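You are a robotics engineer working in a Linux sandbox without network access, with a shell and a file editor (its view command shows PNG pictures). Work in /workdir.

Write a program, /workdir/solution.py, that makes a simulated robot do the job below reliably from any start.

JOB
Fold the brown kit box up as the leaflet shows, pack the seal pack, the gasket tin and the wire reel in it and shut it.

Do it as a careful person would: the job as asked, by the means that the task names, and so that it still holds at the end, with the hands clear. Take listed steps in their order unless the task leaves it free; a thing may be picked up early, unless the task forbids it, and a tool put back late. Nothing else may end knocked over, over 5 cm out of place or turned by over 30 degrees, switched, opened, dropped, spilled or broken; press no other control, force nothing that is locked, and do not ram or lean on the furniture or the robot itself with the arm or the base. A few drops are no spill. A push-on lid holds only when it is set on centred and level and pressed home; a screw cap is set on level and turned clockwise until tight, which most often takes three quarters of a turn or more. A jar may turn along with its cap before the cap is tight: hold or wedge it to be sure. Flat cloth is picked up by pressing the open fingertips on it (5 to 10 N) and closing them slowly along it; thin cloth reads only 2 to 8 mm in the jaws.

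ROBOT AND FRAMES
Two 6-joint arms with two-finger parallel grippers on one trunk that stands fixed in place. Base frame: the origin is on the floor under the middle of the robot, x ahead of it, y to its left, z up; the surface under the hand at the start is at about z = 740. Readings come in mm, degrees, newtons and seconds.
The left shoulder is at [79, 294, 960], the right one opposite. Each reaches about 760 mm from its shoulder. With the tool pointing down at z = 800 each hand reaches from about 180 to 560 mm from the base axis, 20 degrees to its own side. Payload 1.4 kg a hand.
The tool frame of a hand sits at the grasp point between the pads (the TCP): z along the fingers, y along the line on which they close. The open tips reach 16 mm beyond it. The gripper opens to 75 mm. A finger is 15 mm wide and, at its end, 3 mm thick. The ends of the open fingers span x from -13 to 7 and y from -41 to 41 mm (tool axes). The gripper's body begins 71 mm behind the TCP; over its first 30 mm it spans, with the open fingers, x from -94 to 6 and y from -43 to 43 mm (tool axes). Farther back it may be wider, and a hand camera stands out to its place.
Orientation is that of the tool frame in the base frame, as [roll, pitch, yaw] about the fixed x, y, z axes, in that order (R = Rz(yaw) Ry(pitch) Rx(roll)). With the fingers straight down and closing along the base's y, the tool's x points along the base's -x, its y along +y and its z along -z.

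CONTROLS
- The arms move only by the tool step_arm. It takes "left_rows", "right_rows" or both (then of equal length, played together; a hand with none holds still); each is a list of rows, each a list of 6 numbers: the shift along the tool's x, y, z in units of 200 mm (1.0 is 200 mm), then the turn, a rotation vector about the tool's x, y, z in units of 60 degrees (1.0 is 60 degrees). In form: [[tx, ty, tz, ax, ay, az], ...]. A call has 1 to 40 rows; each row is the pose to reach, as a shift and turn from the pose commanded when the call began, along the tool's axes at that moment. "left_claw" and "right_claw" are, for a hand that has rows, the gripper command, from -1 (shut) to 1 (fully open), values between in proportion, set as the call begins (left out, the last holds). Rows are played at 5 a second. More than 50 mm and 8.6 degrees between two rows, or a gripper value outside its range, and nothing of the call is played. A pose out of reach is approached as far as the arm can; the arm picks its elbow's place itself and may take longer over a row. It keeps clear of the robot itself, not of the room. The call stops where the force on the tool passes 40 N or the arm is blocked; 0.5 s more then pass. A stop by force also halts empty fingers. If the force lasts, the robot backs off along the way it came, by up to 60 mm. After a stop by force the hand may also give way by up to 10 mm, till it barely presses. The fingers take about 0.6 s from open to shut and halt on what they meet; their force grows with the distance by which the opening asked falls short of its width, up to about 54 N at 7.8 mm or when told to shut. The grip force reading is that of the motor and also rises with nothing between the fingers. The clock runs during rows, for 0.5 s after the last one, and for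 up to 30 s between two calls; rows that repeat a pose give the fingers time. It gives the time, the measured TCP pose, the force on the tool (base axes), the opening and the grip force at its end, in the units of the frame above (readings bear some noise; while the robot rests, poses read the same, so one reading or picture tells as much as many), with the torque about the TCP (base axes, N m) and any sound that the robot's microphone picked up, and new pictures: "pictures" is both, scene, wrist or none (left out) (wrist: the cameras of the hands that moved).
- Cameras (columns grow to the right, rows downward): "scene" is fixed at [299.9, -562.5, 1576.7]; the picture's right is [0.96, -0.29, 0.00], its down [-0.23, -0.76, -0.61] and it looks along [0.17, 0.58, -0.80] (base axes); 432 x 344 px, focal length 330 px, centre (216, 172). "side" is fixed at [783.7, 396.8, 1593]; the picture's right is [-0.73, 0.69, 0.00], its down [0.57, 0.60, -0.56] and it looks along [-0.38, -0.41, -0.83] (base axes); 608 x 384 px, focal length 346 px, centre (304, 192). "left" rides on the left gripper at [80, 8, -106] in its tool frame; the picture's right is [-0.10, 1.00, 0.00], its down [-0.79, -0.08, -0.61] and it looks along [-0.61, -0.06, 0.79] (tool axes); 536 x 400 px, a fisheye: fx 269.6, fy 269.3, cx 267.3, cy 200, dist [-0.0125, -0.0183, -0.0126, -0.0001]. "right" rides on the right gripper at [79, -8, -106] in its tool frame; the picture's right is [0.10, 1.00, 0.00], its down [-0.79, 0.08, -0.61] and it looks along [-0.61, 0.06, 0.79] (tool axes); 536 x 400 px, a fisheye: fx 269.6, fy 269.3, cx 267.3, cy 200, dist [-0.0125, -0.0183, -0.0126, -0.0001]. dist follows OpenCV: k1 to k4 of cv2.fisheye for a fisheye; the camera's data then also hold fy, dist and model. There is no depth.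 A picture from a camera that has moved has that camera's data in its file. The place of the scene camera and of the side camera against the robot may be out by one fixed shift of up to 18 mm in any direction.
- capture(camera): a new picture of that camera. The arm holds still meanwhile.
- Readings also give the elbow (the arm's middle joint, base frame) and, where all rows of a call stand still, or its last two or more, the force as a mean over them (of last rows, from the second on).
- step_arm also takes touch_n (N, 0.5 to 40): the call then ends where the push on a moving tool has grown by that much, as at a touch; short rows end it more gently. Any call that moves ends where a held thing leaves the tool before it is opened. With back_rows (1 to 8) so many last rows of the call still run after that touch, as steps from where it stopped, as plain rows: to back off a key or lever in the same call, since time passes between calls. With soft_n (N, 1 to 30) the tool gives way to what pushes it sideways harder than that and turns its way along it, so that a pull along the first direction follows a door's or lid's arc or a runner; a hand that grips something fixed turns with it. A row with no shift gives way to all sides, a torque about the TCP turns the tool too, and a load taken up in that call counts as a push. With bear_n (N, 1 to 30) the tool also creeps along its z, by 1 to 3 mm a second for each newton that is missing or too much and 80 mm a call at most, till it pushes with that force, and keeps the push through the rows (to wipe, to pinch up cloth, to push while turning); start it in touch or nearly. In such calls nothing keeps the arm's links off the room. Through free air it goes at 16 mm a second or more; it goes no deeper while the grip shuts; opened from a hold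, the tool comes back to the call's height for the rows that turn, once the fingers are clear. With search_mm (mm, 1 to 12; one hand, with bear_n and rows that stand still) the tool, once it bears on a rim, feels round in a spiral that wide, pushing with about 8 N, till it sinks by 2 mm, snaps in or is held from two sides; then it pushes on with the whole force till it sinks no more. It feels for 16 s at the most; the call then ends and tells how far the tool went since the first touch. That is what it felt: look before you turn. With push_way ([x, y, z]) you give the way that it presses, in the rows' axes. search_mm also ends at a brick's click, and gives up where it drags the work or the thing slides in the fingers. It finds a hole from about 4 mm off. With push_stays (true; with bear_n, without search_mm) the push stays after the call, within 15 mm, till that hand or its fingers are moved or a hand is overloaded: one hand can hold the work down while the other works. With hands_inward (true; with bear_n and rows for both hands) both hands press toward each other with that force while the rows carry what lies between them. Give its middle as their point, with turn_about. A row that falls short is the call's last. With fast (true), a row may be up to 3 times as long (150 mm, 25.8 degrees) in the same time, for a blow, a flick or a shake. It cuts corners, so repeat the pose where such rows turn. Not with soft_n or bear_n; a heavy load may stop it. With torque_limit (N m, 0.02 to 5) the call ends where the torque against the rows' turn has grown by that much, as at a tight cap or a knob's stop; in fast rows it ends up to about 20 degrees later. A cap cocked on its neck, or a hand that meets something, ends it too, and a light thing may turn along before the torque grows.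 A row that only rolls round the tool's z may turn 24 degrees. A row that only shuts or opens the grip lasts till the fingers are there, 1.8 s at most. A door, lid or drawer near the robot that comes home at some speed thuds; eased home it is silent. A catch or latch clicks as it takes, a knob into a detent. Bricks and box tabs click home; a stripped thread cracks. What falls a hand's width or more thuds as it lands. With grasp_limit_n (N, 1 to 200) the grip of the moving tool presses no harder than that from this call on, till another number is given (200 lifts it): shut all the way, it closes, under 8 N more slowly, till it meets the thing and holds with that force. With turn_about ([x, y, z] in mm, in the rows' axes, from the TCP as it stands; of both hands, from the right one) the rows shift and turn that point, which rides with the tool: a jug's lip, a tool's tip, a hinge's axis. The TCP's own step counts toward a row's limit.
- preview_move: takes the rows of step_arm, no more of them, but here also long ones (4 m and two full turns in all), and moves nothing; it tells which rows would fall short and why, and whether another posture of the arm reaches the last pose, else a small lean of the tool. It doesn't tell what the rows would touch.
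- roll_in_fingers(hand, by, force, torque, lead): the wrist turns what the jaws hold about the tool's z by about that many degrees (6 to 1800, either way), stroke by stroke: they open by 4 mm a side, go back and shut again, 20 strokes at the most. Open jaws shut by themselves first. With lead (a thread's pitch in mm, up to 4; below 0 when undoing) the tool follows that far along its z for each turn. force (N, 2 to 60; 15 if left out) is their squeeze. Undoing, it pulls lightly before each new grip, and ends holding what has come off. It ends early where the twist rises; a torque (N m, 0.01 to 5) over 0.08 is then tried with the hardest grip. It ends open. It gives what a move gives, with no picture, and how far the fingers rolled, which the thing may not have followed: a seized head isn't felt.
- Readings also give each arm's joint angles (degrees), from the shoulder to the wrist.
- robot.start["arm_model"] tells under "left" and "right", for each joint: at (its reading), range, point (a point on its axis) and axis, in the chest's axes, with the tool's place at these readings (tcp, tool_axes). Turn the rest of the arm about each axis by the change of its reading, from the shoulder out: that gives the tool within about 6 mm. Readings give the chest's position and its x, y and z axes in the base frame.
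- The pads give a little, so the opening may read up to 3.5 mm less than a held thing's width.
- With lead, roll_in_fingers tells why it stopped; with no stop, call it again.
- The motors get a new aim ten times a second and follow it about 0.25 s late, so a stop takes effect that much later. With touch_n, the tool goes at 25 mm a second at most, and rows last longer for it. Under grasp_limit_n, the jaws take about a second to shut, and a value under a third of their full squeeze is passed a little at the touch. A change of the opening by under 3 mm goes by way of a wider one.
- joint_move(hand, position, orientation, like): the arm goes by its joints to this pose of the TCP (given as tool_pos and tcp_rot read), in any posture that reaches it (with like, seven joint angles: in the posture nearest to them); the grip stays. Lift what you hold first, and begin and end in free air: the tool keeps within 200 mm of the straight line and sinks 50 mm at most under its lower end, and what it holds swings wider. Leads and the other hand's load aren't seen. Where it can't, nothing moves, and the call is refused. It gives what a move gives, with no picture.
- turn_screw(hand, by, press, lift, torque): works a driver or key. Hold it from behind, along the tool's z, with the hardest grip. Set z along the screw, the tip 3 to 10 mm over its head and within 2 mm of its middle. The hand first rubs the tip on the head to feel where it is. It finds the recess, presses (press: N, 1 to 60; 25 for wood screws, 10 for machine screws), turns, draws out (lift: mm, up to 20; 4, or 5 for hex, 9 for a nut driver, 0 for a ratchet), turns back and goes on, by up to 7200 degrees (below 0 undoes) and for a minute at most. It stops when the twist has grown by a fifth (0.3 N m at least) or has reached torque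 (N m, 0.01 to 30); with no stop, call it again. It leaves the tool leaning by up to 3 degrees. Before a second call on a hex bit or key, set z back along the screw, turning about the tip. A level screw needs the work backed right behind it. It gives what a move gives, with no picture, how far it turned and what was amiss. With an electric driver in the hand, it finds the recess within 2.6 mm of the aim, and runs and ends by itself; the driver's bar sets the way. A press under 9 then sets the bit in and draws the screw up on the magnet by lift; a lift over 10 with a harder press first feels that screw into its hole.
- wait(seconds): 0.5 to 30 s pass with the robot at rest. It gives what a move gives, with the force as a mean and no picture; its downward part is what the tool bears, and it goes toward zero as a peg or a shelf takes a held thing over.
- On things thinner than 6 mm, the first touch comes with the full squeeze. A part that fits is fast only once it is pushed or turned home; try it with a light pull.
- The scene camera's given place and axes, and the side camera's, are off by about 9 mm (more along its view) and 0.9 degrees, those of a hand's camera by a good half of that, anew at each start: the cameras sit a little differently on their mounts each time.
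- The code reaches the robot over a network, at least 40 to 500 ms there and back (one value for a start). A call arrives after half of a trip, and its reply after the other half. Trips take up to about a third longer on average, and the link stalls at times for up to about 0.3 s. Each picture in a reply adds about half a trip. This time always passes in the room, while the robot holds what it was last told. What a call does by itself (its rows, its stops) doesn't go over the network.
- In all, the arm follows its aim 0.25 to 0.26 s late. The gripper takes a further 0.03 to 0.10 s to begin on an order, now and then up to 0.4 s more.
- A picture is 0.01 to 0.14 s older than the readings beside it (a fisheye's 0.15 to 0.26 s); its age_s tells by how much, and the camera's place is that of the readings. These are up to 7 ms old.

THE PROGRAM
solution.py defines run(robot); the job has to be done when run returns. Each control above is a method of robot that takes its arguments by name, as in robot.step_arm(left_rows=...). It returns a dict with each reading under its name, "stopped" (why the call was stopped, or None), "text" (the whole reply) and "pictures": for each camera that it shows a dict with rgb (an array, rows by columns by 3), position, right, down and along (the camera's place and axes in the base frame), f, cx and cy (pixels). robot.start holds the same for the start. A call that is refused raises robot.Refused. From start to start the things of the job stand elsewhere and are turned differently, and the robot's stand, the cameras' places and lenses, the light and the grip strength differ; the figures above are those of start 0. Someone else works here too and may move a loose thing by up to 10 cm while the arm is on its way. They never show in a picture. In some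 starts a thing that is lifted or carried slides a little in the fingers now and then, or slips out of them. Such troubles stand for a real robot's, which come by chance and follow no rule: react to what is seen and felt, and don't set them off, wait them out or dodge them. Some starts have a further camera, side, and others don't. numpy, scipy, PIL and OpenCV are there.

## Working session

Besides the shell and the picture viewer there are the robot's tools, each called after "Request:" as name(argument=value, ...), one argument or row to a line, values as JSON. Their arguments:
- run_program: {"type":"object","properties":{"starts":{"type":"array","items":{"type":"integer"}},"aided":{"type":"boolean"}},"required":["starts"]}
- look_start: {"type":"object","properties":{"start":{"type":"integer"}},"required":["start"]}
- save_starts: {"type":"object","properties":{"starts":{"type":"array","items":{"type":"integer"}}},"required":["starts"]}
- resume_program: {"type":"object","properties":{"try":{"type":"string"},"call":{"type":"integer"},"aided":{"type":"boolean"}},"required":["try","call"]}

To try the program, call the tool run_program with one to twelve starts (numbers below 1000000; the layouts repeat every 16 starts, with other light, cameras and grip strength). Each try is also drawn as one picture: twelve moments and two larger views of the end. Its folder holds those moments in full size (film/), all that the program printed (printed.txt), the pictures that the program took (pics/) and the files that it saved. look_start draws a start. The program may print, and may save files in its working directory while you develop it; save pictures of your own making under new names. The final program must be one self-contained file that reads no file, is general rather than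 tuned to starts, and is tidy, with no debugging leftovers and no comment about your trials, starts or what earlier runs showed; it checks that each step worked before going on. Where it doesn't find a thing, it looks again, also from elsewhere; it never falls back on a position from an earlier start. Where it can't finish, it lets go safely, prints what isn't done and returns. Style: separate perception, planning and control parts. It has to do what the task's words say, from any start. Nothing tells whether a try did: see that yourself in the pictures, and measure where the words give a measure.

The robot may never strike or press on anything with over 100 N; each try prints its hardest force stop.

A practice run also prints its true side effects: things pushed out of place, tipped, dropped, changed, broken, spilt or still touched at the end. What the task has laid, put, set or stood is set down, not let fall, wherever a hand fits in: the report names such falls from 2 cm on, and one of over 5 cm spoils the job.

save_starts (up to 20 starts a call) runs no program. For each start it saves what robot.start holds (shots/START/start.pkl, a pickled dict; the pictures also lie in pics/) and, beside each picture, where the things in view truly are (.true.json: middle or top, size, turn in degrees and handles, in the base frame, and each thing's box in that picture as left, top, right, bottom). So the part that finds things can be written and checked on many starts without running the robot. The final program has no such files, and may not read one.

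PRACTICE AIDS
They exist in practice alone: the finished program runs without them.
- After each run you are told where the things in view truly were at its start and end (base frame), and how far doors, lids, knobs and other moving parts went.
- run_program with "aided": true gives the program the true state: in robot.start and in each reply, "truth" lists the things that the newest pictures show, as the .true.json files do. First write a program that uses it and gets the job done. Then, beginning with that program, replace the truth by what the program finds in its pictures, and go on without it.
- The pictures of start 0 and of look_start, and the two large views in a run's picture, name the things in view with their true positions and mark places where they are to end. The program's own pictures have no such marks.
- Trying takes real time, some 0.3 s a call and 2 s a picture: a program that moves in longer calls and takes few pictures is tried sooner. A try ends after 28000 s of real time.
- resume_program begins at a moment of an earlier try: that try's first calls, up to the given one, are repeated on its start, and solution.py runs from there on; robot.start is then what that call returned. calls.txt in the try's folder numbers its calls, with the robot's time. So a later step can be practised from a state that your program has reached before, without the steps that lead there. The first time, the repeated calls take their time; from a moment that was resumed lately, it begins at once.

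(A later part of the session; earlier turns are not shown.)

```bash
cd /workdir; cat src/52_folds.py src/70_folder.py
```

```text
class Pin:
    """Shut fingers that press a flat panel onto the table."""

    def __init__(self, hand, u, v, along, camera_side=-X, force=18, floor=CARD):
        self.hand, self.other = hand, other_hand(hand)
        self.place, self.along, self.camera_side, self.force = vec(u, v, floor), along, camera_side, force

    def over(self, frame, height):
        return hand_pose(frame, self.place + height * Z, self.along, self.camera_side)

    def pressing(self, frame, along_u=0, along_v=0):
        return Push(self.over(frame, 0), frame.R @ (along_u, along_v, -self.force))


def jaw(offset):
    """The tip of one finger, this far from the middle of the jaws."""
    return vec(3, offset, 16)


def astride(box, v, z, tilt, offset=0, force=None, lean=0.1, u=0):
    """Jaws that close along v, tilted to point towards the front, with one tip at v, z."""
    return hand_pose(box.pose, (u, v, z), (lean, sin(tilt), -cos(tilt)), -X, jaw(offset), force and (0, *force))


def on_panel(box, name, angles, place, along, camera_side, point=TIP):
    """A hand that rides with a panel; it is described on the flat blank."""
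    return hand_pose(box.pose @ panel_pose(name, angles), place, along, camera_side, point)


def backed_off(pose, distance):
    return pose @ Pose((0, 0, -distance))


def flap_height(box):
    return box.panels["flap"]((0, -323.5, 0))[2] - TABLE_Z


def lid_lift(box, angle, push):
    """A fingertip that pushes on the edge of the flap, so that friction carries it up with the finger."""
    radius = 242 - angle ** 2 / 200
    force = (push * cos(angle) + sin(angle), cos(angle) - push * sin(angle))
    return astride(box, -81.5 - radius * cos(angle), radius * sin(angle), 10, -38, force)


def lid_handle(box, angle, push=0, lift=0, bend=0):
    """A pinch on the flap of the raised lid."""
    up, tip = vec(0, -cos(angle), sin(angle)), vec(0, -cos(angle + bend), sin(angle + bend))
    return hand_pose(box.pose, vec(-20, -130.5, 1.5) + 153 * up + 14 * tip, 0.1 * X - tip, -X,
                     force=lift * np.cross(up, X) - push * up)


def lid_lever(box, s, angle, lean, push=0):
    """The pinch on the upright lid while it rolls the blank about the crease of one side."""
    crease = vec(s * 86.5, 0, 1.5)
    arm = turn(Y, s * angle) @ (vec(-20, -130.5, 168.5) - crease)
    return hand_pose(box.pose, crease + arm, (sin(lean), 0, -cos(lean)), -X, force=s * push * np.cross(Y, unit(arm) * (1, 0, 1)))


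class SideSweep:
    """One finger of the left hand that lifts a side and pushes it over."""

    OPENING = 50

    def __init__(self, box, s):
        self.box, self.s = box, s
        self.along = vec(0.1 if s == FAR else 0.15, -0.6, -1)

    def finger(self, place, force=None):
        camera_side = (-0.1 if self.s == FAR else 0, 0.6, 0)
        return hand_pose(self.box.pose, place, self.along, camera_side, (6, self.s * self.OPENING / 2, 16), force)

    def axes(self, angle):
        """The directions in which the side folds on, in which it rises, and of its crease."""
        return np.column_stack([(-self.s * sin(angle), 0, cos(angle)), (self.s * cos(angle), 0, sin(angle)), Y])

    def on_side(self, angle, offset):
        return vec(self.s * 86.5, 35, 1.5) + self.axes(angle) @ offset

    def outside(self, u, v, z):
        return self.finger((self.s * u, v, z))

    def lifting(self, angle):
        force = (-self.s * np.interp(angle, (22, 45, 90), (6, 4, 3)), 0, np.interp(angle, (22, 60, 90), (1.5, 1, 0)))
        return self.finger(self.on_side(angle, (-1.5, 49, 0)) + 14 * unit(self.along), force)

    def folding(self, angle, gap=0):
        return self.finger(self.on_side(angle, (-2 - gap, 37, -7))), self.box.pose.R @ self.axes(angle)


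def ear_grip(box, s, t, angle):
    """A pinch from above on an ear of an upright side."""
    reach, camera_side, leans = (44, t, (0.35, 0.3, 0.15)) if s == FAR else (27, -t, (0.1, -0.05, -0.1))
    return on_panel(box, ear(s, t), {side(s): 86, ear(s, t): angle}, (s * 108.5, t * (78.2 + reach), 1.5),
                    (-s, -t * np.interp(angle, (0, 90, 140), leans), 0), camera_side * Y)


def tipping_grip(box, angle, lift=0):
    """A pinch on the near side while it tips the box about the crease of the front wall."""
    crease, R = vec(0, 81.5, 1.5), turn(X, -angle)
    return hand_pose(box.pose, crease + R @ (vec(-89, -35, 28) - crease), turn(X, -0.2 * angle) @ (0.1, 0.2, -1), -Y,
                     force=lift * R @ Z)


def front_lift(box, angle, push):
    """A fingertip behind the inner wall while the front wall rises."""
    v, z = 81.5 + 86 * cos(angle) + 2 * sin(angle), 1.5 + 86 * sin(angle) - 2 * cos(angle)
    return astride(box, v, z, -np.interp(angle, (60, 90), (40, 20)), 25, (-push * sin(angle), push * cos(angle)))


def front_fold(box, angle):
    """The same fingertip while it bends the inner wall over the upright front wall, and the axes of its push."""
    out, onward = vec(0, cos(angle), sin(angle)), vec(0, -sin(angle), cos(angle))
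    _, v, z = vec(0, 81.5, 50.4) + 38 * out - 3 * onward
    return astride(box, v, z, -20, 25), box.pose.R @ np.column_stack([onward, out, X])


def on_front(box, v, z, tilt=0, offset=0, force=None):
    """The left hand at the front wall, off its middle, which leaves room for the right one."""
    return astride(box, v, z, tilt, offset, force, u=32)


def wall_roll(box):
    """Openings and paths with which the inner finger rolls the inner wall down. The outer one ends behind the front wall.

    An inner wall that is well creased would slip from under the finger, so the outer one first stands the front wall up.
    """
    def stroke(opening, finger, *stops):
        return opening, [on_front(box, v, z, tilt, finger * opening / 2, force) for v, z, tilt, force in stops]

    if box["wall top"] + box["inner wall"] < 54:
        return [stroke(52, BACK, (132, 80, -28, None), (108, 84, -28, (-1, 0)), (80, 88, -26, (-1.5, 0)), (52, 82, -22, (-2, -1)),
                       (41, 68, -14, (-2, -4)), (37, 53, -6, (-0.5, -5)), (36, 40, 0, (0, -5)), (38, 26, 0, (1, -5)))]
    behind = 92 + 44 * cos(box["front wall"])
    return [stroke(75, FRONT, (behind + 6, 75, -55, None), (behind, 30, -55, None), (87, 30, -55, (-2.5, 0))),
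            stroke(46, FRONT, (84.5, 32, -55, (-3, 0)), (84.5, 32, -45, (-3, 0)), (84.5, 34, -30, (-2.5, -3)),
                   (84.5, 31, -16, (-1, -4.5)), (84.5, 27, 0, (0, -5)))]


def over_front(box, v, z, press=0, tilt=64):
    """Shut fingers that reach over the front wall from inside. They are rolled so that their lowest edge is about level."""
    along = vec(0.15, sin(tilt), -cos(tilt))
    return hand_pose(box.pose, (-48, v, z), along, turn(unit(along), 30) @ -X, force=-press * Z)


def flap_grip(box, wall, lid, flap, u):
    """A pinch on the flap at these angles of the back wall, the lid and the flap."""
    return on_panel(box, "flap", {"back wall": wall, "lid": lid, "flap": flap}, (u, -298, 1.5), (0.1, 1, 0), -X)


def wing_grip(box, s, angle, flipped=False):
    """A pinch on a wing from its front end. Flipped, the hand is turned over, which suits the end of the far wing's fold."""
    lean, camera_side = (40, s) if flipped else (10 if s == NEAR else np.interp(angle, (0, 30, 75), (-14, -8, 10)), -s)
    return on_panel(box, wing(s), {**box.values, wing(s): angle}, (s * (110 if flipped else 112), -245 if flipped else -248, 1.5),
                    (-s * sin(lean), cos(lean), 0), camera_side * X)


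def under_lid(box, v, z, force=None, lean=0.15):
    """The right hand behind the box, as flat as the table lets it lie."""
    return astride(box, v, z, 70, 0, force, lean)


LID_OPENING = 72
SIDE_WAIT, EAR_TOP = 6, 150


def lid_press(box, slope, force, v=-80):
    """Open jaws with one fingertip on the back wall and the other on the lid, which rises at this slope."""
    tilt = slope + math.degrees(math.asin((1.5 + 16.4 * cos(slope)) / (LID_OPENING + 3)))
    pose = astride(box, v, 34, tilt, -LID_OPENING / 2, lean=0.15 * cos(tilt) + 0.05)
    return Push(pose, box.pose.R @ (0, *force), jaw(LID_OPENING / 2))


def flap_guide(box, v, force=None):
    """Shut fingers just above the front wall, tilted so that the face which meets the flap is upright."""
    return astride(box, v, 66, -17, -3, force)


# ---------------------------------------------------------------- control: folding

class Folder:
    """The two-handed moves that fold the box. One hand pins it to the table while the other works a crease."""

    LEFT_PIN, RIGHT_PIN = Pin("left", 0, 30, (0.08, -0.45, -1), force=16), Pin("right", -15, -27, (0.13, 0.43, -1), force=20)

    def __init__(self, arms, scene):
        self.arms, self.scene = arms, scene

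    @property
    def box(self):
        return self.scene.box

    def pin(self, pin, start=None, opening=0):
        """Presses the pin down, and brings the other hand to a pose if one is given."""
        frame, goals, openings = self.box.pose, {}, {}
        if start is not None:
            goals, openings = {pin.other: start}, {pin.other: opening}
        self.arms.travel({pin.hand: pin.over(frame, 25), **goals}, {pin.hand: 0, **openings})
        self.arms.follow({pin.hand: [pin.over(frame, 0), pin.pressing(frame)]}, step=10)

    def lifting_off(self, pin):
        """A path that takes the load off a pin where it has come to rest, and then lifts it."""
        contact = pin.over(self.box.pose, 0)
        contact = contact.shifted((self.arms.tool(pin.hand)(TIP) - contact(TIP)) * (1, 1, 0))
        return [contact, contact.shifted(12 * Z), contact.shifted(45 * Z)]

    def unpin(self, pin):
        self.arms.follow({pin.hand: self.lifting_off(pin)}, step=14)

    @contextmanager
    def pinned(self, pin, start, opening):
        self.pin(pin, start, opening)
        try:
            yield pin.other
        except Mishap:
            self.arms.withdraw(pin.other)
        self.unpin(pin)

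    def pinch(self, hand, pose, opening=0):
        self.arms.follow({hand: [pose]}, step=15)
        self.arms.follow({hand: [pose]}, {hand: opening}, hold=4)
        if self.arms.opening(hand) < 0.5 * opening + 1.1:
            raise Mishap("the pinch missed")

    def squeeze(self, left, right, force, hold):
        """Shuts the left jaws on card that gives way. The robot may take that for a slip, and slacken both hands."""
        for _ in range(3):
            with suppress(Slipped):
                return self.arms.follow({"left": [left], "right": [right]}, {"left": 0}, 5, hold, grasp_limit_n=force)

    def release(self, hand, pose, opening=30, distance=50):
        self.arms.follow({hand: [pose]}, {hand: opening}, hold=1)
        self.arms.follow({hand: [backed_off(pose, distance)]})

    def drag(self, goal):
        """Slides the box over the table under two fingertips."""
        place, camera_side = (120, Y) if self.box["front wall"] < 20 else (30, -X)
        pins = Pin("left", 0, place, (0.1, -0.4, -1), camera_side, 6), Pin("right", 0, -105, (0.1, 0.4, -1), -Y, 6)
        start = self.box.pose
        self.arms.travel({pin.hand: pin.over(start, 25) for pin in pins}, dict.fromkeys(HANDS, 0))
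        self.arms.follow({pin.hand: [pin.over(start, 0), pin.pressing(start)] for pin in pins}, step=10, hold=1)
        aims = {pin: goal(start.inverse()(self.arms.tool(pin.hand)(TIP))) for pin in pins}
        frames = [start.towards(goal, share) for share in np.linspace(0, 1, 2 + int(np.dot(start.gap(goal), (1 / 40, 1 / 8))))]
        paths = {}
        for pin in pins:
            way = goal(pin.place) - start(pin.place)
            friction = 1.9 * way / max(np.linalg.norm(way), 8)
            paths[pin.hand] = [pin.pressing(frame, *(friction @ frame.R)[:2]) for frame in frames]
        for _ in range(4):
            self.arms.follow(paths, step=12, hold=1)
            lags = {pin.hand: (aim - self.arms.tool(pin.hand)(TIP)) * (1, 1, 0) for pin, aim in aims.items()}
            paths = {hand: [Push(path[-1].shifted(lags[hand].clip(-10, 10)), path[-1].force)] for hand, path in paths.items()}
            if np.abs(list(lags.values())).max() < 3:
                break
        self.scene.update(self.box.changed({"x": goal.p[0], "y": goal.p[1], "yaw": 0}))
        self.arms.follow({pin.hand: self.lifting_off(pin) for pin in pins}, step=14)

    def lift_lid(self, attempt):
        """Creases the lid, so that the flap stays off the table."""
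        box, arms, push = self.box, self.arms, 7 + attempt % 3
        pin = Pin("left", 0, -10, (0.08, -0.33, -1), Y)
        with self.pinned(pin, astride(box, -333, 20, 10, -38), 75) as hand:
            arms.follow({hand: [astride(box, -330, 0, 10, -38), astride(box, -329, 0, 10, -38, (0, -3))]}, step=6, hold=1)
            arms.follow({hand: [astride(box, -324, 0, 10, -38, (push, -3))], pin.hand: [pin.pressing(box.pose, 0, -0.4 * push)]},
                        step=8, hold=1)
            arms.follow({hand: [lid_lift(box, 3, push)]}, step=5)
            for angles in ((8,), (14, 20), (28, 36, 40)):
                path = [lid_lift(box, angle, np.interp(angle, (28, 36, 40), (push, 5, 4.5))) for angle in angles]
                arms.follow({hand: path}, step=10)
                if arms.tool(hand).gap(path[-1])[0] > 30:
                    raise Mishap("the finger slipped off the flap")
            arms.follow({hand: [lid_lift(box, 30, 3), astride(box, -345, 70, 30, -38)], pin.hand: [pin.pressing(box.pose)]}, step=25)

    def crease_sides(self, attempt):
        """Takes the lid as a lever and rolls the blank against each side in turn, so that these stay off the table."""
        box, arms, hand = self.box, self.arms, "right"
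        pin = Pin("left", 0, 5, (0.08, -0.45, -1), Y)
        self.pin(pin, astride(box, -340, 30, 45, -38), 75)
        arms.follow({hand: [astride(box, v, z, 45, -38) for v, z in ((-335, 6), (-305, 6), (-290, 50))] + [lid_handle(box, 57)]},
                    step=20)
        self.pinch(hand, lid_handle(box, 57), 1.5)
        arms.follow({hand: [lid_handle(box, angle, 3, 1) for angle in (65, 75, 90)]}, step=25)
        self.unpin(pin)
        for s, lean, top in ((FAR, 14, 48), (NEAR, 38, np.interp(box["x"], (390, 405), (42, 48)))):
            pin = Pin("left", s * 110, 15, (0.1, -0.55, -1), Y)
            self.pin(pin)
            arms.follow({hand: [lid_lever(box, s, angle, lean, 2.5) for angle in np.linspace(8, top, 6)]}, step=15)
            arms.wait(4)
            arms.follow({hand: [lid_lever(box, s, 36, lean), lid_lever(box, s, 24, lean, -1)]})
            self.unpin(pin)
            arms.follow({hand: [lid_lever(box, s, 12, lean + 12 * s), lid_lever(box, s, 0, lean + 24 * s)]})
        pin = Pin("left", 0, 20, (0.08, -0.5, -1), Y, 14)
        self.pin(pin)
        arms.follow({hand: [lid_handle(box, angle, bend=max(0, 50 - angle)) for angle in (75, 60, 45, 30, 15, 5, -2)]})
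        arms.wait(2)
        self.release(hand, lid_handle(box, 12, bend=30), 40)
        self.unpin(pin)

    def raise_side(self, s, attempt):
        box, arms, sweep = self.box, self.arms, SideSweep(self.box, s)
        pin = Pin("right", -55 if s == FAR else 20, -22, (0.1, 0.72, -1), force=20)
        with self.pinned(pin, sweep.outside(142, 27, 45), sweep.OPENING) as hand:
            arms.follow({hand: [sweep.outside(142, 27, 5)]}, step=10, hold=1)
            arms.follow({hand: [sweep.lifting(22)], pin.hand: [pin.pressing(box.pose, 2 * s)]}, step=8)
            arms.follow({hand: [sweep.lifting(angle) for angle in (30, 40, 52, 65, 78, 90)]}, step=8)
            arms.steer(hand, [sweep.folding(angle) for angle in (95, 105, 115, 125, 135, 142, 148)], vec(4, 0, 0), 8)
            arms.wait(SIDE_WAIT)
            arms.follow({hand: [sweep.folding(angle, 4)[0] for angle in (130, 110)] +
                               [sweep.outside(100, 35, 45), sweep.outside(100, 55, 80)]}, step=20)

    def fold_ear(self, s, t, attempt):
        box, arms = self.box, self.arms
        pin = Pin("right" if t == FRONT else "left", 0, -t * 102, (0.1, t * 0.5, -1), force=14)
        now, top = max(box[ear(s, t)], 0 if s == FAR else 14), EAR_TOP if t == FRONT else 157
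        with self.pinned(pin, ear_grip(box, s, t, now).shifted(45 * Z), 45 if now < 45 else 30) as hand:
            self.pinch(hand, ear_grip(box, s, t, now))
            arms.follow({hand: [ear_grip(box, s, t, angle) for angle in np.linspace(now, top, 8)[1:]]}, step=13)
            arms.wait(5 if t == FRONT else 8)
            arms.follow({hand: [ear_grip(box, s, t, angle) for angle in (120, 100, 88)]}, step=20)
            self.release(hand, ear_grip(box, s, t, 88))

    def crease_front(self, attempt):
        """Tips the box against its pinned front wall, so that this stays off the table."""
        box, arms = self.box, self.arms
        with self.pinned(Pin("left", 0, 110, (0.08, -0.6, -1)), tipping_grip(box, 0).shifted(45 * Z), 40) as hand:
            self.pinch(hand, tipping_grip(box, 0), 1.5)
            arms.follow({hand: [tipping_grip(box, angle, 1.5) for angle in (5, 12, 20, 28, 35, 42)]}, step=12)
            arms.wait(4)
            arms.follow({hand: [tipping_grip(box, 24), tipping_grip(box, 12), tipping_grip(box, 0, -2)]}, step=15)
            self.release(hand, tipping_grip(box, 0), 40)

    def raise_front(self, attempt):
        box, arms = self.box, self.arms
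        with self.pinned(self.RIGHT_PIN, astride(box, 200, 40, -30, 25), 50) as hand:
            arms.follow({hand: [astride(box, 198, 3, -35, 25)]}, step=6, hold=1)
            arms.follow({hand: [astride(box, 172, 3, -40, 25, (-1, 0))] +
                               [front_lift(box, *stop) for stop in ((20, 1.5), (45, 1.5), (70, 1.8), (88, 2))]}, step=12)
            arms.steer(hand, [front_fold(box, angle) for angle in (110, 130, 150, 170, 190)], vec(3.5, 0, 0), 7)
            arms.wait(4)
            arms.follow({hand: [front_fold(box, angle)[0] for angle in (160, 130, 100)] +
                               [astride(box, 135, 100, -20, 25), astride(box, 150, 130, -20, 25)]}, step=20)

    def lock_front(self, attempt):
        """Rolls the inner wall in and holds it to the front wall, while the other hand presses its tabs home."""
        box, arms, strokes, clamped = self.box, self.arms, wall_roll(self.box), False
        opening, path = strokes[0]
        with self.pinned(self.RIGHT_PIN, path[0], opening) as hand:
            for opening, path in strokes:
                arms.follow({hand: path}, {hand: opening}, step=8, hold=1)
            self.free_ears(path[-1])
            self.clamp_front()
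            clamped = True
        if clamped:
            self.press_tabs()
            arms.follow({hand: [on_front(box, 78, 17)]}, {hand: 70}, hold=2, grasp_limit_n=200)
            arms.follow({hand: [on_front(box, 78, 80)]})

    def free_ears(self, goal):
        """While the inner wall rests on an ear, the left hand pumps it up and down, which lets the ear slide out."""
        for _ in range(4):
            here = self.arms.tool("left")
            if here(TIP)[2] < TABLE_Z + 35:
                return
            self.arms.follow({"left": [Push(here.shifted(7 * Z), -2.5 * Z), Push(here.shifted(-4 * Z), -5 * Z)] * 4}, step=6)
            self.arms.follow({"left": [goal]}, step=8, hold=2)
        raise Mishap("an ear holds the inner wall up")

    def clamp_front(self):
        """Squeezes the inner wall against the front wall, taking a new hold if it sticks."""
        box, arms, pin = self.box, self.arms, self.RIGHT_PIN.pressing(self.box.pose)
        for _ in range(3):
            self.squeeze(on_front(box, 78, 17, force=(0, -4)), pin, 20, 7)
            self.squeeze(on_front(box, 78, 17, force=(0, -1.5)), pin, 200, 3)
            if arms.opening("left") <= 11:
                return self.squeeze(on_front(box, 78, 17), pin, 8, 3)
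            arms.follow({"left": [on_front(box, 78, 15, force=(0, -2))]}, {"left": arms.opening("left") + 12}, hold=3)
        raise Mishap("the inner wall does not lie against the front wall")

    def press_tabs(self):
        """Presses on the wall top. Tabs that sit beside their slots are let back, and then slid across under the press."""
        box, arms = self.box, self.arms
        way_in = [over_front(box, 10, 72, tilt=52), over_front(box, 55, 74), over_front(box, 88, 70), over_front(box, 88, 60)]
        grip = partial(on_front, box, 78, 16)
        arms.follow({"right": way_in}, step=20)
        for press, slide in ((8, 5), (12, 10), (15, 15)) + ((7, 0), (12, 10), (15, 15)) * 2:
            if self.tabs_home():
                break
            pressing = over_front(box, 88, 57, press)
            if slide:
                arms.follow({"right": [pressing], "left": [grip(force=(0, -slide))]}, step=10, hold=3)
            else:
                arms.follow({"right": way_in[-1:], "left": [grip()]}, step=10, hold=1)
                arms.follow({"left": [grip()]}, {"left": 14}, hold=3, grasp_limit_n=200)
                arms.follow({"right": [pressing]}, step=10, hold=1)
                self.squeeze(grip(), pressing, 14, 8)
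        arms.follow({"right": way_in[::-1], "left": [grip()]}, step=20)

    def tabs_home(self):
        return self.arms.clicks >= 2

    def raise_back(self, attempt):
        box, arms = self.box, self.arms
        grip = flap_grip(box, box["back wall"], box["lid"] + 3, box["flap"] + 8, -20)
        with self.pinned(self.LEFT_PIN, backed_off(grip, 45), 40) as hand:
            self.pinch(hand, grip, 1.5)
            arms.follow({hand: [flap_grip(box, wall, 14, flap, -20) for wall, flap in
                                ((15, 20), (30, 10), (45, 5), (60, 0), (75, 0), (90, -8))]}, step=20)
            arms.wait(4)
            arms.follow({hand: [flap_grip(box, wall, 14, 0, -20) for wall in (70, 55, 45)]}, step=20)
            self.release(hand, flap_grip(box, 45, 14, 0, -20), 40, 60)

    def fold_wing(self, s, attempt):
        """Pinches a wing and folds it as far over as the hand can turn."""
        box, arms = self.box, self.arms
        flipped = s == FAR and box[wing(s)] > 60
        now, top = max(box[wing(s)], 0 if s == FAR else 25), 145 if s == FAR and not flipped else 158
        grip = partial(wing_grip, box, s, flipped=flipped)
        entry = grip((now + box[wing(s)]) / 2)
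        with self.pinned(self.LEFT_PIN, backed_off(entry, 70), 45 if now < 60 else 36) as hand:
            arms.follow({hand: [entry]}, step=15)
            self.pinch(hand, grip(now))
            arms.follow({hand: [grip(angle) for angle in np.linspace(now, top, 8)[1:]]}, step=13)
            arms.wait(8)
            arms.follow({hand: [grip(angle) for angle in (125, 108, 94)]}, step=20)
            self.release(hand, grip(92), 30, 70)

    def fold_flap(self, attempt):
        """Folds the flap only so far that it will press against the front wall and hold the lid shut."""
        box, arms = self.box, self.arms
        wall, lid = box["back wall"], box["lid"]
        grip = flap_grip(box, wall, lid, box["flap"], -44)
        with self.pinned(self.LEFT_PIN, backed_off(grip, 50), 45) as hand:
            self.pinch(hand, grip)
            stops = ((wall, lid, max(25, box["flap"])), (10, 16, 55), (8, 14, 80), (8, 14, 115), (8, 14, 85), (10, 18, 60))
            arms.follow({hand: [flap_grip(box, *stop, -44) for stop in stops]}, step=20)
            self.release(hand, flap_grip(box, 10, 18, 60, -44))

    def shut(self, attempt):
        """The right hand stands the back wall up and lowers the lid; the left backs the box, then guides the flap in."""
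        box, arms = self.box, self.arms
        backstop = Pin("left", 0, 87, (0.08, -0.55, -1), force=14, floor=0)
        arms.travel({"left": backstop.over(box.pose, 25).shifted(box.pose.R @ (12 * Y)),
                     "right": under_lid(box, -350, 55, lean=0.3)}, dict.fromkeys(HANDS, 0))
        arms.follow({"left": [backstop.over(box.pose, 0), backstop.pressing(box.pose)]}, step=10)
        self.stand_back_wall()
        self.lower_lid()
        origin = self.on_lid()[1] - 4
        arms.follow({"left": [backstop.over(box.pose, 0), backstop.over(box.pose, 10).shifted(box.pose.R @ (20 * Y)),
                              flap_guide(box, 125)]}, step=25, hold=1)
        self.tuck_flap(origin)

    def stand_back_wall(self):
        """A finger lifts the lid close to its crease, so that the back wall follows. Then the other one takes the wall over."""
        box, arms, hand = self.box, self.arms, "right"
        arms.follow({hand: [under_lid(box, -295, 36, lean=0.25), under_lid(box, -235, 36), under_lid(box, -186, 82)]}, step=18)
        arms.follow({hand: [under_lid(box, -147, 32, (1, 0)), under_lid(box, -134, 52, (1.5, 1.2))]}, step=8)
        for opening, v, z, force in ((26, -120, 53, (1.7, 1)), (50, -101, 53, (2, 0.5)), (50, -72, 54, (4.5, -1)),
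                                     (61, -70, 61, (4.5, -1.5)), (LID_OPENING, -68, 68, (4.5, -1.5))):
            arms.follow({hand: [under_lid(box, v, z, force)]}, {hand: opening}, step=8)
        _, v, z = box.pose.inverse()(arms.tool(hand)(jaw(-LID_OPENING / 2)))
        if v < -92 or z > 44:
            arms.wait(4)
            raise Mishap("the finger does not hold the back wall upright")

    def on_lid(self):
        """Where the upper fingertip of the right hand is in the box frame."""
        return self.box.pose.inverse()(self.arms.tool("right")(jaw(LID_OPENING / 2)))

    def lower_lid(self):
        """Lowers the lid until the wings are inside, and lets the creases set."""
        box, arms = self.box, self.arms
        arms.follow({"right": [lid_press(box, slope, (4, -press)) for slope, press in ((48, 1.5), (36, 2.5), (24, 3))]}, step=8, hold=2)
        if self.on_lid()[2] > 86:
            raise Mishap("the lid does not come down")
        arms.wait(5)
        arms.follow({"right": [lid_press(box, 23, (1, -2))]}, step=8, hold=1)

    def tuck_flap(self, origin):
        """The left hand folds the flap and holds it clear of the front wall until the right has pressed the lid down.

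        The box slides meanwhile; the right fingertip on the lid tells by how far, counted from its origin.
        """
        box, arms = self.box, self.arms

        def guide(v, force):
            return flap_guide(box, v + np.clip(self.on_lid()[1] - origin, 0, 25), force)

        for v, push in ((80, 2.5), (60, 3)):
            arms.follow({"left": [guide(v, (-push, 0))], "right": [lid_press(box, 22, (push - 0.5, -2.5))]}, step=6)
        for press, push in ((6, 3), (9, 3), (12, 3), (15, 3), (18, 2.4), (21, 1.8)):
            arms.follow({"left": [guide(61, (-push, 2))], "right": [lid_press(box, 14, (2.5, -press))]}, step=5, hold=1)
            if self.on_lid()[2] < 60:
                break
        else:
            raise Mishap("the flap does not go in")
        arms.follow({"left": [guide(76, (0, 1)).shifted(5 * Z), guide(100, None).shifted(25 * Z)],
                     "right": [lid_press(box, 4, (1, -10))]}, step=12)
        arms.follow({"right": [lid_press(box, 0, (0, -9))]}, step=6, hold=3)
        arms.follow({"right": [lid_press(box, 0, (0, 0), v).shifted(z * Z) for v, z in ((-80, 0), (-86, 30), (-120, 90))]}, step=12)
```

```bash
cd /workdir; cat src/60_arms.py src/65_eyes.py src/67_scene.py src/75_packer.py src/80_job.py
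```

```text
# ---------------------------------------------------------------- control: the arms

class Mishap(Exception):
    """A move went wrong; the step may be tried again."""


class Slipped(Mishap):
    """The robot stopped because what the jaws held has left them."""


class Failed(Exception):
    """The job can't be finished."""


class Arms:
    """Moves the tools along true poses, and tells where they are and what the cameras see."""

    def __init__(self, robot):
        self.robot = robot
        self.readings = {name: value for name, value in robot.start.items() if name != "pictures"}
        self.kinematics = {hand: Kinematics(robot.start, hand) for hand in HANDS}
        self.router = Router(self.kinematics)
        self.commanded = {hand: self.read(hand) for hand in HANDS}
        self.loads = dict.fromkeys(HANDS, np.zeros((0, 4)))
        self.adrift = set()
        self.clicks = 0
        for hand, kinematics in self.kinematics.items():
            kinematics.mount = self.read(hand).inverse() @ Camera(robot.start["pictures"][hand]).pose
            kinematics.tool_in_camera = kinematics.mount.inverse()

    def call(self, control, **arguments):
        reply = getattr(self.robot, control)(**arguments)
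        if "left_tool_pos" in reply:
            self.readings = reply
        self.clicks += reply["text"].count("click")
        return reply

    def read(self, hand):
        axes = Rotation.from_euler("xyz", self.readings[hand + "_tcp_rot"], degrees=True).as_matrix()
        return Pose(self.readings[hand + "_tool_pos"], axes)

    def joints(self, hand):
        kinematics = self.kinematics[hand]
        return kinematics.solve(self.read(hand), np.array(self.readings[hand + "_joint angles"])[kinematics.used])[0]

    def tool(self, hand):
        return self.kinematics[hand].true_pose(self.joints(hand))

    def opening(self, hand):
        return self.readings[hand + "_gripper_width"]

    def wait(self, seconds):
        self.call("wait", seconds=seconds)

    def spheres(self):
        """Centres and radii of spheres that cover both arms."""
        bodies = [self.router.body(hand, self.joints(hand), hand_spheres(self.opening(hand))) for hand in HANDS]
        return np.vstack([centres for centres, _ in bodies]), np.concatenate([radii for _, radii in bodies])

    def follow(self, paths, openings=None, step=30, hold=0, **options):
        """Straight moves through lists of poses, both hands in time with each other."""
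        length = max(len(path) for path in paths.values())
        commands = {}
        for hand, path in paths.items():
            kinematics, joints = self.kinematics[hand], self.joints(hand)
            commands[hand] = []
            for pose in path:
                joints = kinematics.joints_for(pose, joints)
                commands[hand].append(kinematics.pushing(joints, pose))
            commands[hand] = commands[hand] or [self.commanded[hand]]
            commands[hand] += commands[hand][-1:] * (max(length, 1) - len(commands[hand]))
        self.play(commands, openings or {}, step, hold, options)

    def steer(self, hand, stops, force, most):
        """Pushes the tips through poses, each with axes for the force, which is adapted to how far the tips lag."""
        for pose, axes in stops:
            for _ in range(3):
                self.follow({hand: [Push(pose, axes @ force)]}, step=8)
                lag = pose(TIP) - self.tool(hand)(TIP)
                force = force + 0.6 * axes.T @ self.kinematics[hand].force_for(self.joints(hand), lag)
                force *= min(1, most / np.linalg.norm(force))
                if np.linalg.norm(lag) < 6:
                    break

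    def travel(self, goals, openings=None, hold=1):
        """Brings hands to poses (None: to rest) along free paths. Jaws close as they set out, and open when they arrive."""
        closing = {hand: width for hand, width in (openings or {}).items() if width < self.opening(hand) + 3}
        opening = {hand: width for hand, width in (openings or {}).items() if hand not in closing}
        now = {hand: self.joints(hand) for hand in HANDS}
        goals = {hand: self.router.rest(hand) if pose is None else self.kinematics[hand].joints_for(pose)
                 for hand, pose in goals.items()}
        spheres = {hand: np.vstack([hand_spheres(closing.get(hand, self.opening(hand))), self.loads[hand]]) for hand in HANDS}
        plan = self.router.plan(now, goals, spheres)
        commands = {hand: [self.kinematics[hand].chain(joints)[0] for joints in plan[hand][1:]] for hand in goals}
        self.play(commands, closing, 48, 0 if opening else hold, {})
        for hand in self.adrift & set(goals):
            self.anchor(hand)
        if opening:
            self.follow(dict.fromkeys(opening, []), opening, hold=max(hold, 2))

    def anchor(self, hand):
        """Rows count from the last command, which a stop leaves uncertain. This commands a hand's pose outright."""
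        pose = self.commanded[hand]
        with suppress(self.robot.Refused):
            self.call("joint_move", hand=hand, position=pose.p.tolist(), like=list(self.readings[hand + "_joint angles"]),
                      orientation=Rotation.from_matrix(pose.R).as_euler("xyz", degrees=True).tolist())
            self.adrift.discard(hand)

    def withdraw(self, hand):
        """Eases a hand where it is, opens it a little and draws it back."""
        here = self.tool(hand)
        for path, hold in (([here], 2), ([backed_off(here, 30), backed_off(here, 50).shifted(25 * Z)], 0)):
            with suppress(Mishap):
                self.follow({hand: path}, {hand: min(75, self.opening(hand) + 20 * hold)}, 15, hold, grasp_limit_n=200)

    def let_go(self):
        """Withdraws both hands, the higher one first."""
        for hand in sorted(HANDS, key=lambda hand: -self.tool(hand).p[2]):
            self.withdraw(hand)

    def play(self, commands, openings, step, hold, options):
        rows = {hand: [] for hand in commands}
        last = {hand: self.commanded[hand] for hand in commands}
        for poses in zip(*commands.values()):
            poses = dict(zip(commands, poses))
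            count = max(math.ceil(max(np.divide(last[hand].gap(poses[hand]), (step, 8.4)))) for hand in poses) or 1
            for hand in poses:
                rows[hand] += [last[hand].towards(poses[hand], (k + 1) / count) for k in range(count)]
            last = poses
        rows = {hand: path + path[-1:] * hold for hand, path in rows.items()}
        for first in range(0, len(next(iter(rows.values()))), 40):
            arguments = dict(options)
            for hand, path in rows.items():
                moves = [self.commanded[hand].inverse() @ pose for pose in path[first:first + 40]]
                arguments[hand + "_rows"] = [np.r_[m.p / 200, to_rotvec(m.R) / 60].tolist() for m in moves]
                if hand in openings:
                    arguments[hand + "_claw"] = float(np.clip(openings[hand] / 37.5 - 1, -1, 1))
            reply = self.call("step_arm", **arguments)
            self.commanded.update({hand: path[first:first + 40][-1] for hand, path in rows.items()})
            short = [hand for hand in HANDS if reply["stopped"] or f"{hand} hand out of reach" in reply["text"]]
            if short:
                self.commanded.update({hand: self.read(hand) for hand in short})
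                self.adrift.update(short)
                raise (Slipped if "left the tool" in reply["text"] else Mishap)(reply["stopped"] or "out of reach")


class Eyes:
    """Takes pictures with the hand cameras, and learns their colours and their true places."""

    def __init__(self, arms):
        self.arms = arms
        self.white = dict.fromkeys(HANDS, (1, 1, 1))
        self.card_tint = dict.fromkeys(HANDS, 0.27)
        self.groups = []

    def shoot(self, hand):
        picture = self.arms.call("capture", camera=hand)["pictures"][hand]
        return Shot(hand, picture, self.arms.kinematics[hand].posture(self.arms.joints(hand)), self.arms.spheres())

    def develop(self, shot):
        pose = self.arms.kinematics[shot.hand].camera_pose(shot.posture)
        camera = Camera(shot.picture, pose, self.white[shot.hand], self.card_tint[shot.hand])
        centres, radii = shot.robot
        apart = np.linalg.norm(centres - pose.p, axis=1) > radii + 25
        camera.robot = centres[apart], radii[apart]
        return camera

    def look(self, hand):
        return self.develop(self.shoot(hand))

    def tour(self, views):
        """Pictures from a list of views. Each has a pose for both hands, or None for one that is to keep out of the way."""
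        shots = []
        for poses in views:
            self.arms.travel(poses, dict.fromkeys(poses, 75), hold=2)
            shots += [self.shoot(hand) for hand, pose in poses.items() if pose]
        return shots

    def learn_colours(self, shots):
        """Balances the cameras' colours, and gives the flat blank as they roughly show it (None if they don't)."""
        for hand in HANDS:
            self.white[hand] = white_of([Camera(shot.picture) for shot in shots if shot.hand == hand])
        blank, match = find_blank([self.develop(shot) for shot in shots])
        for hand in HANDS:
            self.card_tint[hand] = card_tint_of([self.develop(shot) for shot in shots if shot.hand == hand], blank)
        return blank if match > 0.2 else None

    def learn_arms(self, shots, blank):
        """Calibrates the arms on pictures of the flat blank, and gives its place (None if they disagree)."""
        sightings = [s for s in (sight_blank(shot, self.develop(shot), blank) for shot in shots) if s]
        if any(sum(s.hand == hand for s in sightings) < 2 for hand in HANDS):
            return None
        errors, blank, misfit = calibrate(self.arms.kinematics, self.groups + [sightings])
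        if misfit > 2:
            return None
        self.groups.append(sightings)
        for hand, kinematics in self.arms.kinematics.items():
            kinematics.errors = errors[hand]
            cameras = [self.develop(shot) for shot in shots if shot.hand == hand]
            kinematics.tool_in_camera = locate_tool(cameras, kinematics.mount) or kinematics.tool_in_camera
        return blank


class Scene:
    """What is known of the box, the items and the table. It is kept up to date by looking."""

    def __init__(self, arms):
        self.arms, self.eyes = arms, Eyes(arms)
        self.box = self.table = None
        self.places = {}
        self.fixed = ()

    def update(self, box=None, but=None):
        self.box = box or self.box
        self.arms.router.avoid(self.box, self.table, {item: place for item, place in self.places.items() if item != but})

    def survey(self):
        """Finds the blank, the items and the free part of the table."""
        shots = []
        for shift in (0, 60, -40):
            shots += self.eyes.tour(survey_views(shift))
            rough = self.eyes.learn_colours(shots)
            blank = rough and self.eyes.learn_arms(shots, rough)
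            if blank:
                break
        else:
            raise Failed("the flat blank was not found")
        self.update(blank)
        cameras = [self.eyes.develop(shot) for shot in shots]
        for item in ITEMS:
            self.places[item] = find_item(cameras, item)[0]
            cameras.append(self.locate(item))
        self.table = Table(cameras, blank, self.places)
        self.update()

    def calibrate(self):
        """Learns the arms' errors precisely, round the place where the blank now lies."""
        for _ in range(2):
            blank = self.eyes.learn_arms(self.eyes.tour(calibration_views(self.box)), self.box)
            if blank:
                return self.update(blank)
            self.inspect()
        raise Failed("the hand cameras do not agree on the blank")

    def locate(self, item):
        """Looks at an item from close by, searching the table if it is not where it was. Gives the last picture."""
        for shift in (0, 60, -40, None):
            for _ in range(3):
                guess = self.places[item]
                hand = hand_for(guess)
                camera = self.eyes.develop(self.eyes.tour([{hand: item_view(guess), other_hand(hand): None}])[0])
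                place, match = find_item([camera], item, guess.p[:2], (130, 130))
                if match < 0.4:
                    break
                self.places[item] = place
                self.update()
                if place.gap(guess)[0] < 45:
                    return camera
            if shift is not None:
                self.places[item] = find_item([self.eyes.develop(shot) for shot in self.eyes.tour(survey_views(shift))], item)[0]
        raise Failed(f"the {item.name} was not found")

    def inspect(self, expected=None, done=None):
        """Measures the box. Some of its values may have changed, presumably to those expected.

        If it does not look done at first sight, it gets a second look from elsewhere.
        """
        before, expected, cameras = self.box, expected or {}, []
        self.update(before.changed(expected))
        for poses in box_views(self.box) + survey_views()[1:]:
            cameras += [self.eyes.develop(shot) for shot in self.eyes.tour([poses])]
            fit = measure_box(cameras, before, expected, self.fixed)
            if fit.quality > 0.7 - 0.04 * len(cameras):
                self.update(fit.box)
                if done is None or done(fit.box) or len(cameras) > 2:
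                    return
        raise Failed("the box is not in a state that can be made out")


# ---------------------------------------------------------------- control: moving the items

class Packer:
    """Picks items up and sets them down."""

    SQUEEZE = 20

    def __init__(self, arms, scene):
        self.arms, self.scene = arms, scene

    def move(self, item, targets, height):
        """Carries an item at this height to one of some places."""
        arms, scene = self.arms, self.scene
        hand = hand_for(scene.places[item])
        handling = Handling(arms.router, scene.table, hand, item)
        grasp = self.approach(item, handling)
        target = handling.setting(targets, grasp, item.width + 12)
        source = scene.places[item] @ grasp
        try:
            arms.follow({hand: [source.shifted(30 * Z), source]}, step=12, hold=2)
            arms.follow({hand: [source]}, {hand: 0}, hold=5, grasp_limit_n=self.SQUEEZE)
            self.check_hold(hand, item)
            arms.loads[hand] = load_spheres(item, grasp)
            arms.follow({hand: [source.shifted(height * Z)]}, step=15)
            self.check_hold(hand, item)
            arms.travel({hand: (target @ grasp).shifted(height * Z)})
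            self.check_hold(hand, item)
            arms.follow({hand: [(target @ grasp).shifted(15 * Z)]}, step=15, hold=1)
            arms.follow({hand: [Push(target @ grasp, -1.5 * Z)]}, step=6, hold=1)
            scene.places[item] = target
        finally:
            self.let_go(hand, item)

    def approach(self, item, handling):
        """Brings the open hand over an item and sees that it is still there. Gives the grasp."""
        arms, scene, hand = self.arms, self.scene, handling.hand
        opening = min(75, item.width + 24)
        for _ in range(3):
            guess = scene.places[item]
            scene.update(but=item)
            grasp = handling.grasp(guess, opening)
            arms.travel({hand: (guess @ grasp).shifted(60 * Z), other_hand(hand): None}, {hand: opening}, hold=2)
            place, match = find_item([scene.eyes.look(hand)], item, guess.p[:2], (130, 130))
            if match < 0.4:
                break
            scene.places[item] = place
            if np.less(place.gap(guess), (10, 15)).all():
                return grasp
        raise Mishap("the item is not there")

    def check_hold(self, hand, item):
        if self.arms.opening(hand) < item.height - 5:
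            raise Mishap("the item is not in the hand")

    def let_go(self, hand, item):
        """Opens the hand and lifts it; an item that it still holds in the air is first lowered until it rests."""
        arms = self.arms
        here = arms.tool(hand)
        if arms.opening(hand) > item.height - 5 and len(arms.loads[hand]) and here(TIP)[2] > TABLE_Z + 15:
            with suppress(Mishap):
                arms.follow({hand: [here.shifted((TABLE_Z + 4 - here(TIP)[2]) * Z)]}, step=5, touch_n=4)
            here = arms.tool(hand)
        arms.loads[hand] = np.zeros((0, 4))
        arms.follow({hand: [here]}, {hand: min(75, max(arms.opening(hand), item.width) + 12)}, hold=3, grasp_limit_n=200)
        arms.follow({hand: [backed_off(here, 25), backed_off(here, 25).shifted(50 * Z)]}, step=15)
        self.scene.update()


# ---------------------------------------------------------------- control: the job

class Job:
    """The steps of the job in their order. Each is checked by eye, and tried again if it has not worked."""

    def __init__(self, robot):
        self.arms = Arms(robot)
        self.scene = Scene(self.arms)
        self.folder, self.packer = Folder(self.arms, self.scene), Packer(self.arms, self.scene)

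    def steps(self):
        return [("find the blank and the items", self.scene.survey), ("make room", self.make_room),
                ("lay the blank ready", self.lay_ready), ("crease the sides", self.crease_sides),
                ("raise the sides", self.raise_sides), ("fold the ears in", self.fold_ears),
                ("raise the front wall", self.raise_front), ("lock the inner wall", self.lock_front),
                ("raise the back wall", self.raise_back), ("fold the wings", self.fold_wings),
                ("fold the flap", self.fold_flap), ("pack the items", self.pack), ("shut the lid", self.shut)]

    def attempt(self, done, move, expected, attempt=0):
        """Makes a move, which should give the expected angles, and looks at the result."""
        try:
            move(attempt)
        except Mishap:
            self.arms.let_go()
        self.scene.inspect(expected, done)

    def improve(self, done, move, expected, tries):
        """Repeats a move until the box is seen to be done, and tells whether it is."""
        for attempt in range(tries):
            if not done(self.scene.box):
                self.attempt(done, move, expected, attempt)
        return done(self.scene.box)

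    def achieve(self, done, move, expected, tries=3):
        if not self.improve(done, move, expected, tries):
            raise Failed(f"it did not work in {tries} tries")

    def handle(self, item, done, targets, height):
        """Moves an item until it has been set down and is seen to lie well."""
        set_down = True
        for _ in range(5):
            if set_down and done(self.scene.places[item]):
                return
            set_down = False
            with suppress(Mishap):
                self.packer.move(item, targets(), height)
                set_down = True
            self.scene.locate(item)
        if not done(self.scene.places[item]):
            raise Failed(f"the {item.name} could not be moved")

    def make_room(self):
        scene = self.scene
        needed = needed_room(scene.box, work_place(scene.table))
        for item in ITEMS:
            def spots():
                found = parking_spots(item, scene.places, scene.table, needed)
                if not found:
                    raise Failed(f"there is no room for the {item.name}")
                return [Pose(spot, turn(Z, yaw) @ scene.places[item].R) for spot in found[:12:4] for yaw in (0, 40, -40, 90, -90)]
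            self.handle(item, lambda place: needed.distance(place.p) > radius_of(item) - 4, spots, 35)

    def drag_to(self, goal):
        def there(box, leeway=1):
            return np.less(np.abs((box["x"] - goal.p[0], box["y"] - goal.p[1], box["yaw"])), leeway * vec(6, 15, 3)).all()
        self.improve(there, lambda attempt: self.folder.drag(goal), {}, 3)
        if not there(self.scene.box, 2.5):
            raise Failed("the blank does not slide to its place")

    def recentre(self):
        """Drags the box back if it has strayed from where both hands can work on it."""
        box, x = self.scene.box, max(work_place(self.scene.table).p[0], 418)
        if not 409 < box["x"] < x + 30 or abs(box["y"] - 15) > 45 or abs(box["yaw"]) > 7:
            self.drag_to(table_pose(x, 15, 0))

    def lay_ready(self):
        self.drag_to(work_place(self.scene.table))
        self.scene.calibrate()

    def crease_sides(self):
        self.achieve(lambda box: flap_height(box) > 14, self.folder.lift_lid, {"back wall": 0, "lid": 11, "flap": 2}, 6)
        self.achieve(lambda box: min(box[side(NEAR)], box[side(FAR)]) > 13, self.folder.crease_sides,
                     {side(NEAR): 22, side(FAR): 22, "lid": 11, "flap": 17, "y": self.scene.box["y"] + 15})

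    def raise_sides(self):
        for s in (FAR, NEAR):
            self.achieve(lambda box: box[side(s)] > 75, partial(self.folder.raise_side, s), {side(s): 82})
        self.recentre()

    def fold_ears(self):
        for t, least, rest in ((FRONT, 72, 85), (BACK, 84, 91)):
            for s in (FAR, NEAR):
                self.achieve(lambda box: box[ear(s, t)] > least, partial(self.folder.fold_ear, s, t), {ear(s, t): rest, side(s): 84})

    def raise_front(self):
        self.achieve(lambda box: box["front wall"] > 4, self.folder.crease_front, {"front wall": 10})
        self.achieve(lambda box: box["front wall"] > 35, self.folder.raise_front, {"front wall": 52, "wall top": 34, "inner wall": 14})

    def lock_front(self):
        scene, folder = self.scene, self.folder
        locked = {"front wall": 90, "wall top": 80, "inner wall": 99, ear(NEAR, FRONT): 90, ear(FAR, FRONT): 90}
        if not self.improve(lambda box: folder.tabs_home(), folder.lock_front, {**locked, side(NEAR): 89, side(FAR): 89}, 5):
            if scene.box["front wall"] < 83 or scene.box["wall top"] + scene.box["inner wall"] < 155:
                raise Failed("the inner wall does not stay in")
            print("The tabs of the inner wall were not heard to click home.")
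        scene.fixed = tuple(locked)
        scene.update(scene.box.changed(locked))
        self.recentre()

    def raise_back(self):
        self.achieve(lambda box: box["back wall"] + box["lid"] > 40, self.folder.raise_back, {"back wall": 29, "lid": 23, "flap": -2})

    def attitude(self):
        return {name: self.scene.box[name] for name in ("back wall", "lid")}

    def fold_wings(self):
        for s, rest in ((NEAR, 86), (FAR, 80)):
            self.achieve(lambda box: box[wing(s)] > 70, partial(self.folder.fold_wing, s), {wing(s): rest, **self.attitude()})
        self.attempt(None, partial(self.folder.fold_wing, FAR), {wing(FAR): 86, **self.attitude()})
        for s in (FAR, NEAR):
            self.improve(lambda box: box[wing(s)] > 82, partial(self.folder.fold_wing, s), {wing(s): 86, **self.attitude()}, 2)

    def fold_flap(self):
        self.achieve(lambda box: box["flap"] > 40, self.folder.fold_flap, {"back wall": 6, "lid": 22, "flap": 52})

    def pack(self):
        scene = self.scene
        for item in ITEMS:
            def spots():
                yaws = range(0, 360, 20 if is_round(item) else 180)
                return [scene.box.pose @ Pose((*SPOTS[item], CARD), turn(Z, yaw)) for yaw in yaws]
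            self.handle(item, lambda place: is_packed(item, place, scene.box), spots, 72)
        scene.inspect(self.attitude())

    def shut(self):
        self.achieve(lambda box: box["back wall"] + box["lid"] > 166 and box["flap"] > 30, self.folder.shut,
                     {"back wall": 88, "lid": 94, "flap": 85}, 4)


def run(robot):
    job = Job(robot)
    steps = job.steps()
    try:
        while steps:
            steps[0][1]()
            del steps[0]
    except (Failed, Mishap, robot.Refused) as trouble:
        print(f"Not done: {', '.join(name for name, _ in steps)} ({trouble}).")
        job.arms.let_go()
    with suppress(Mishap, robot.Refused):
        job.arms.travel(dict.fromkeys(HANDS), dict.fromkeys(HANDS, 75))
```

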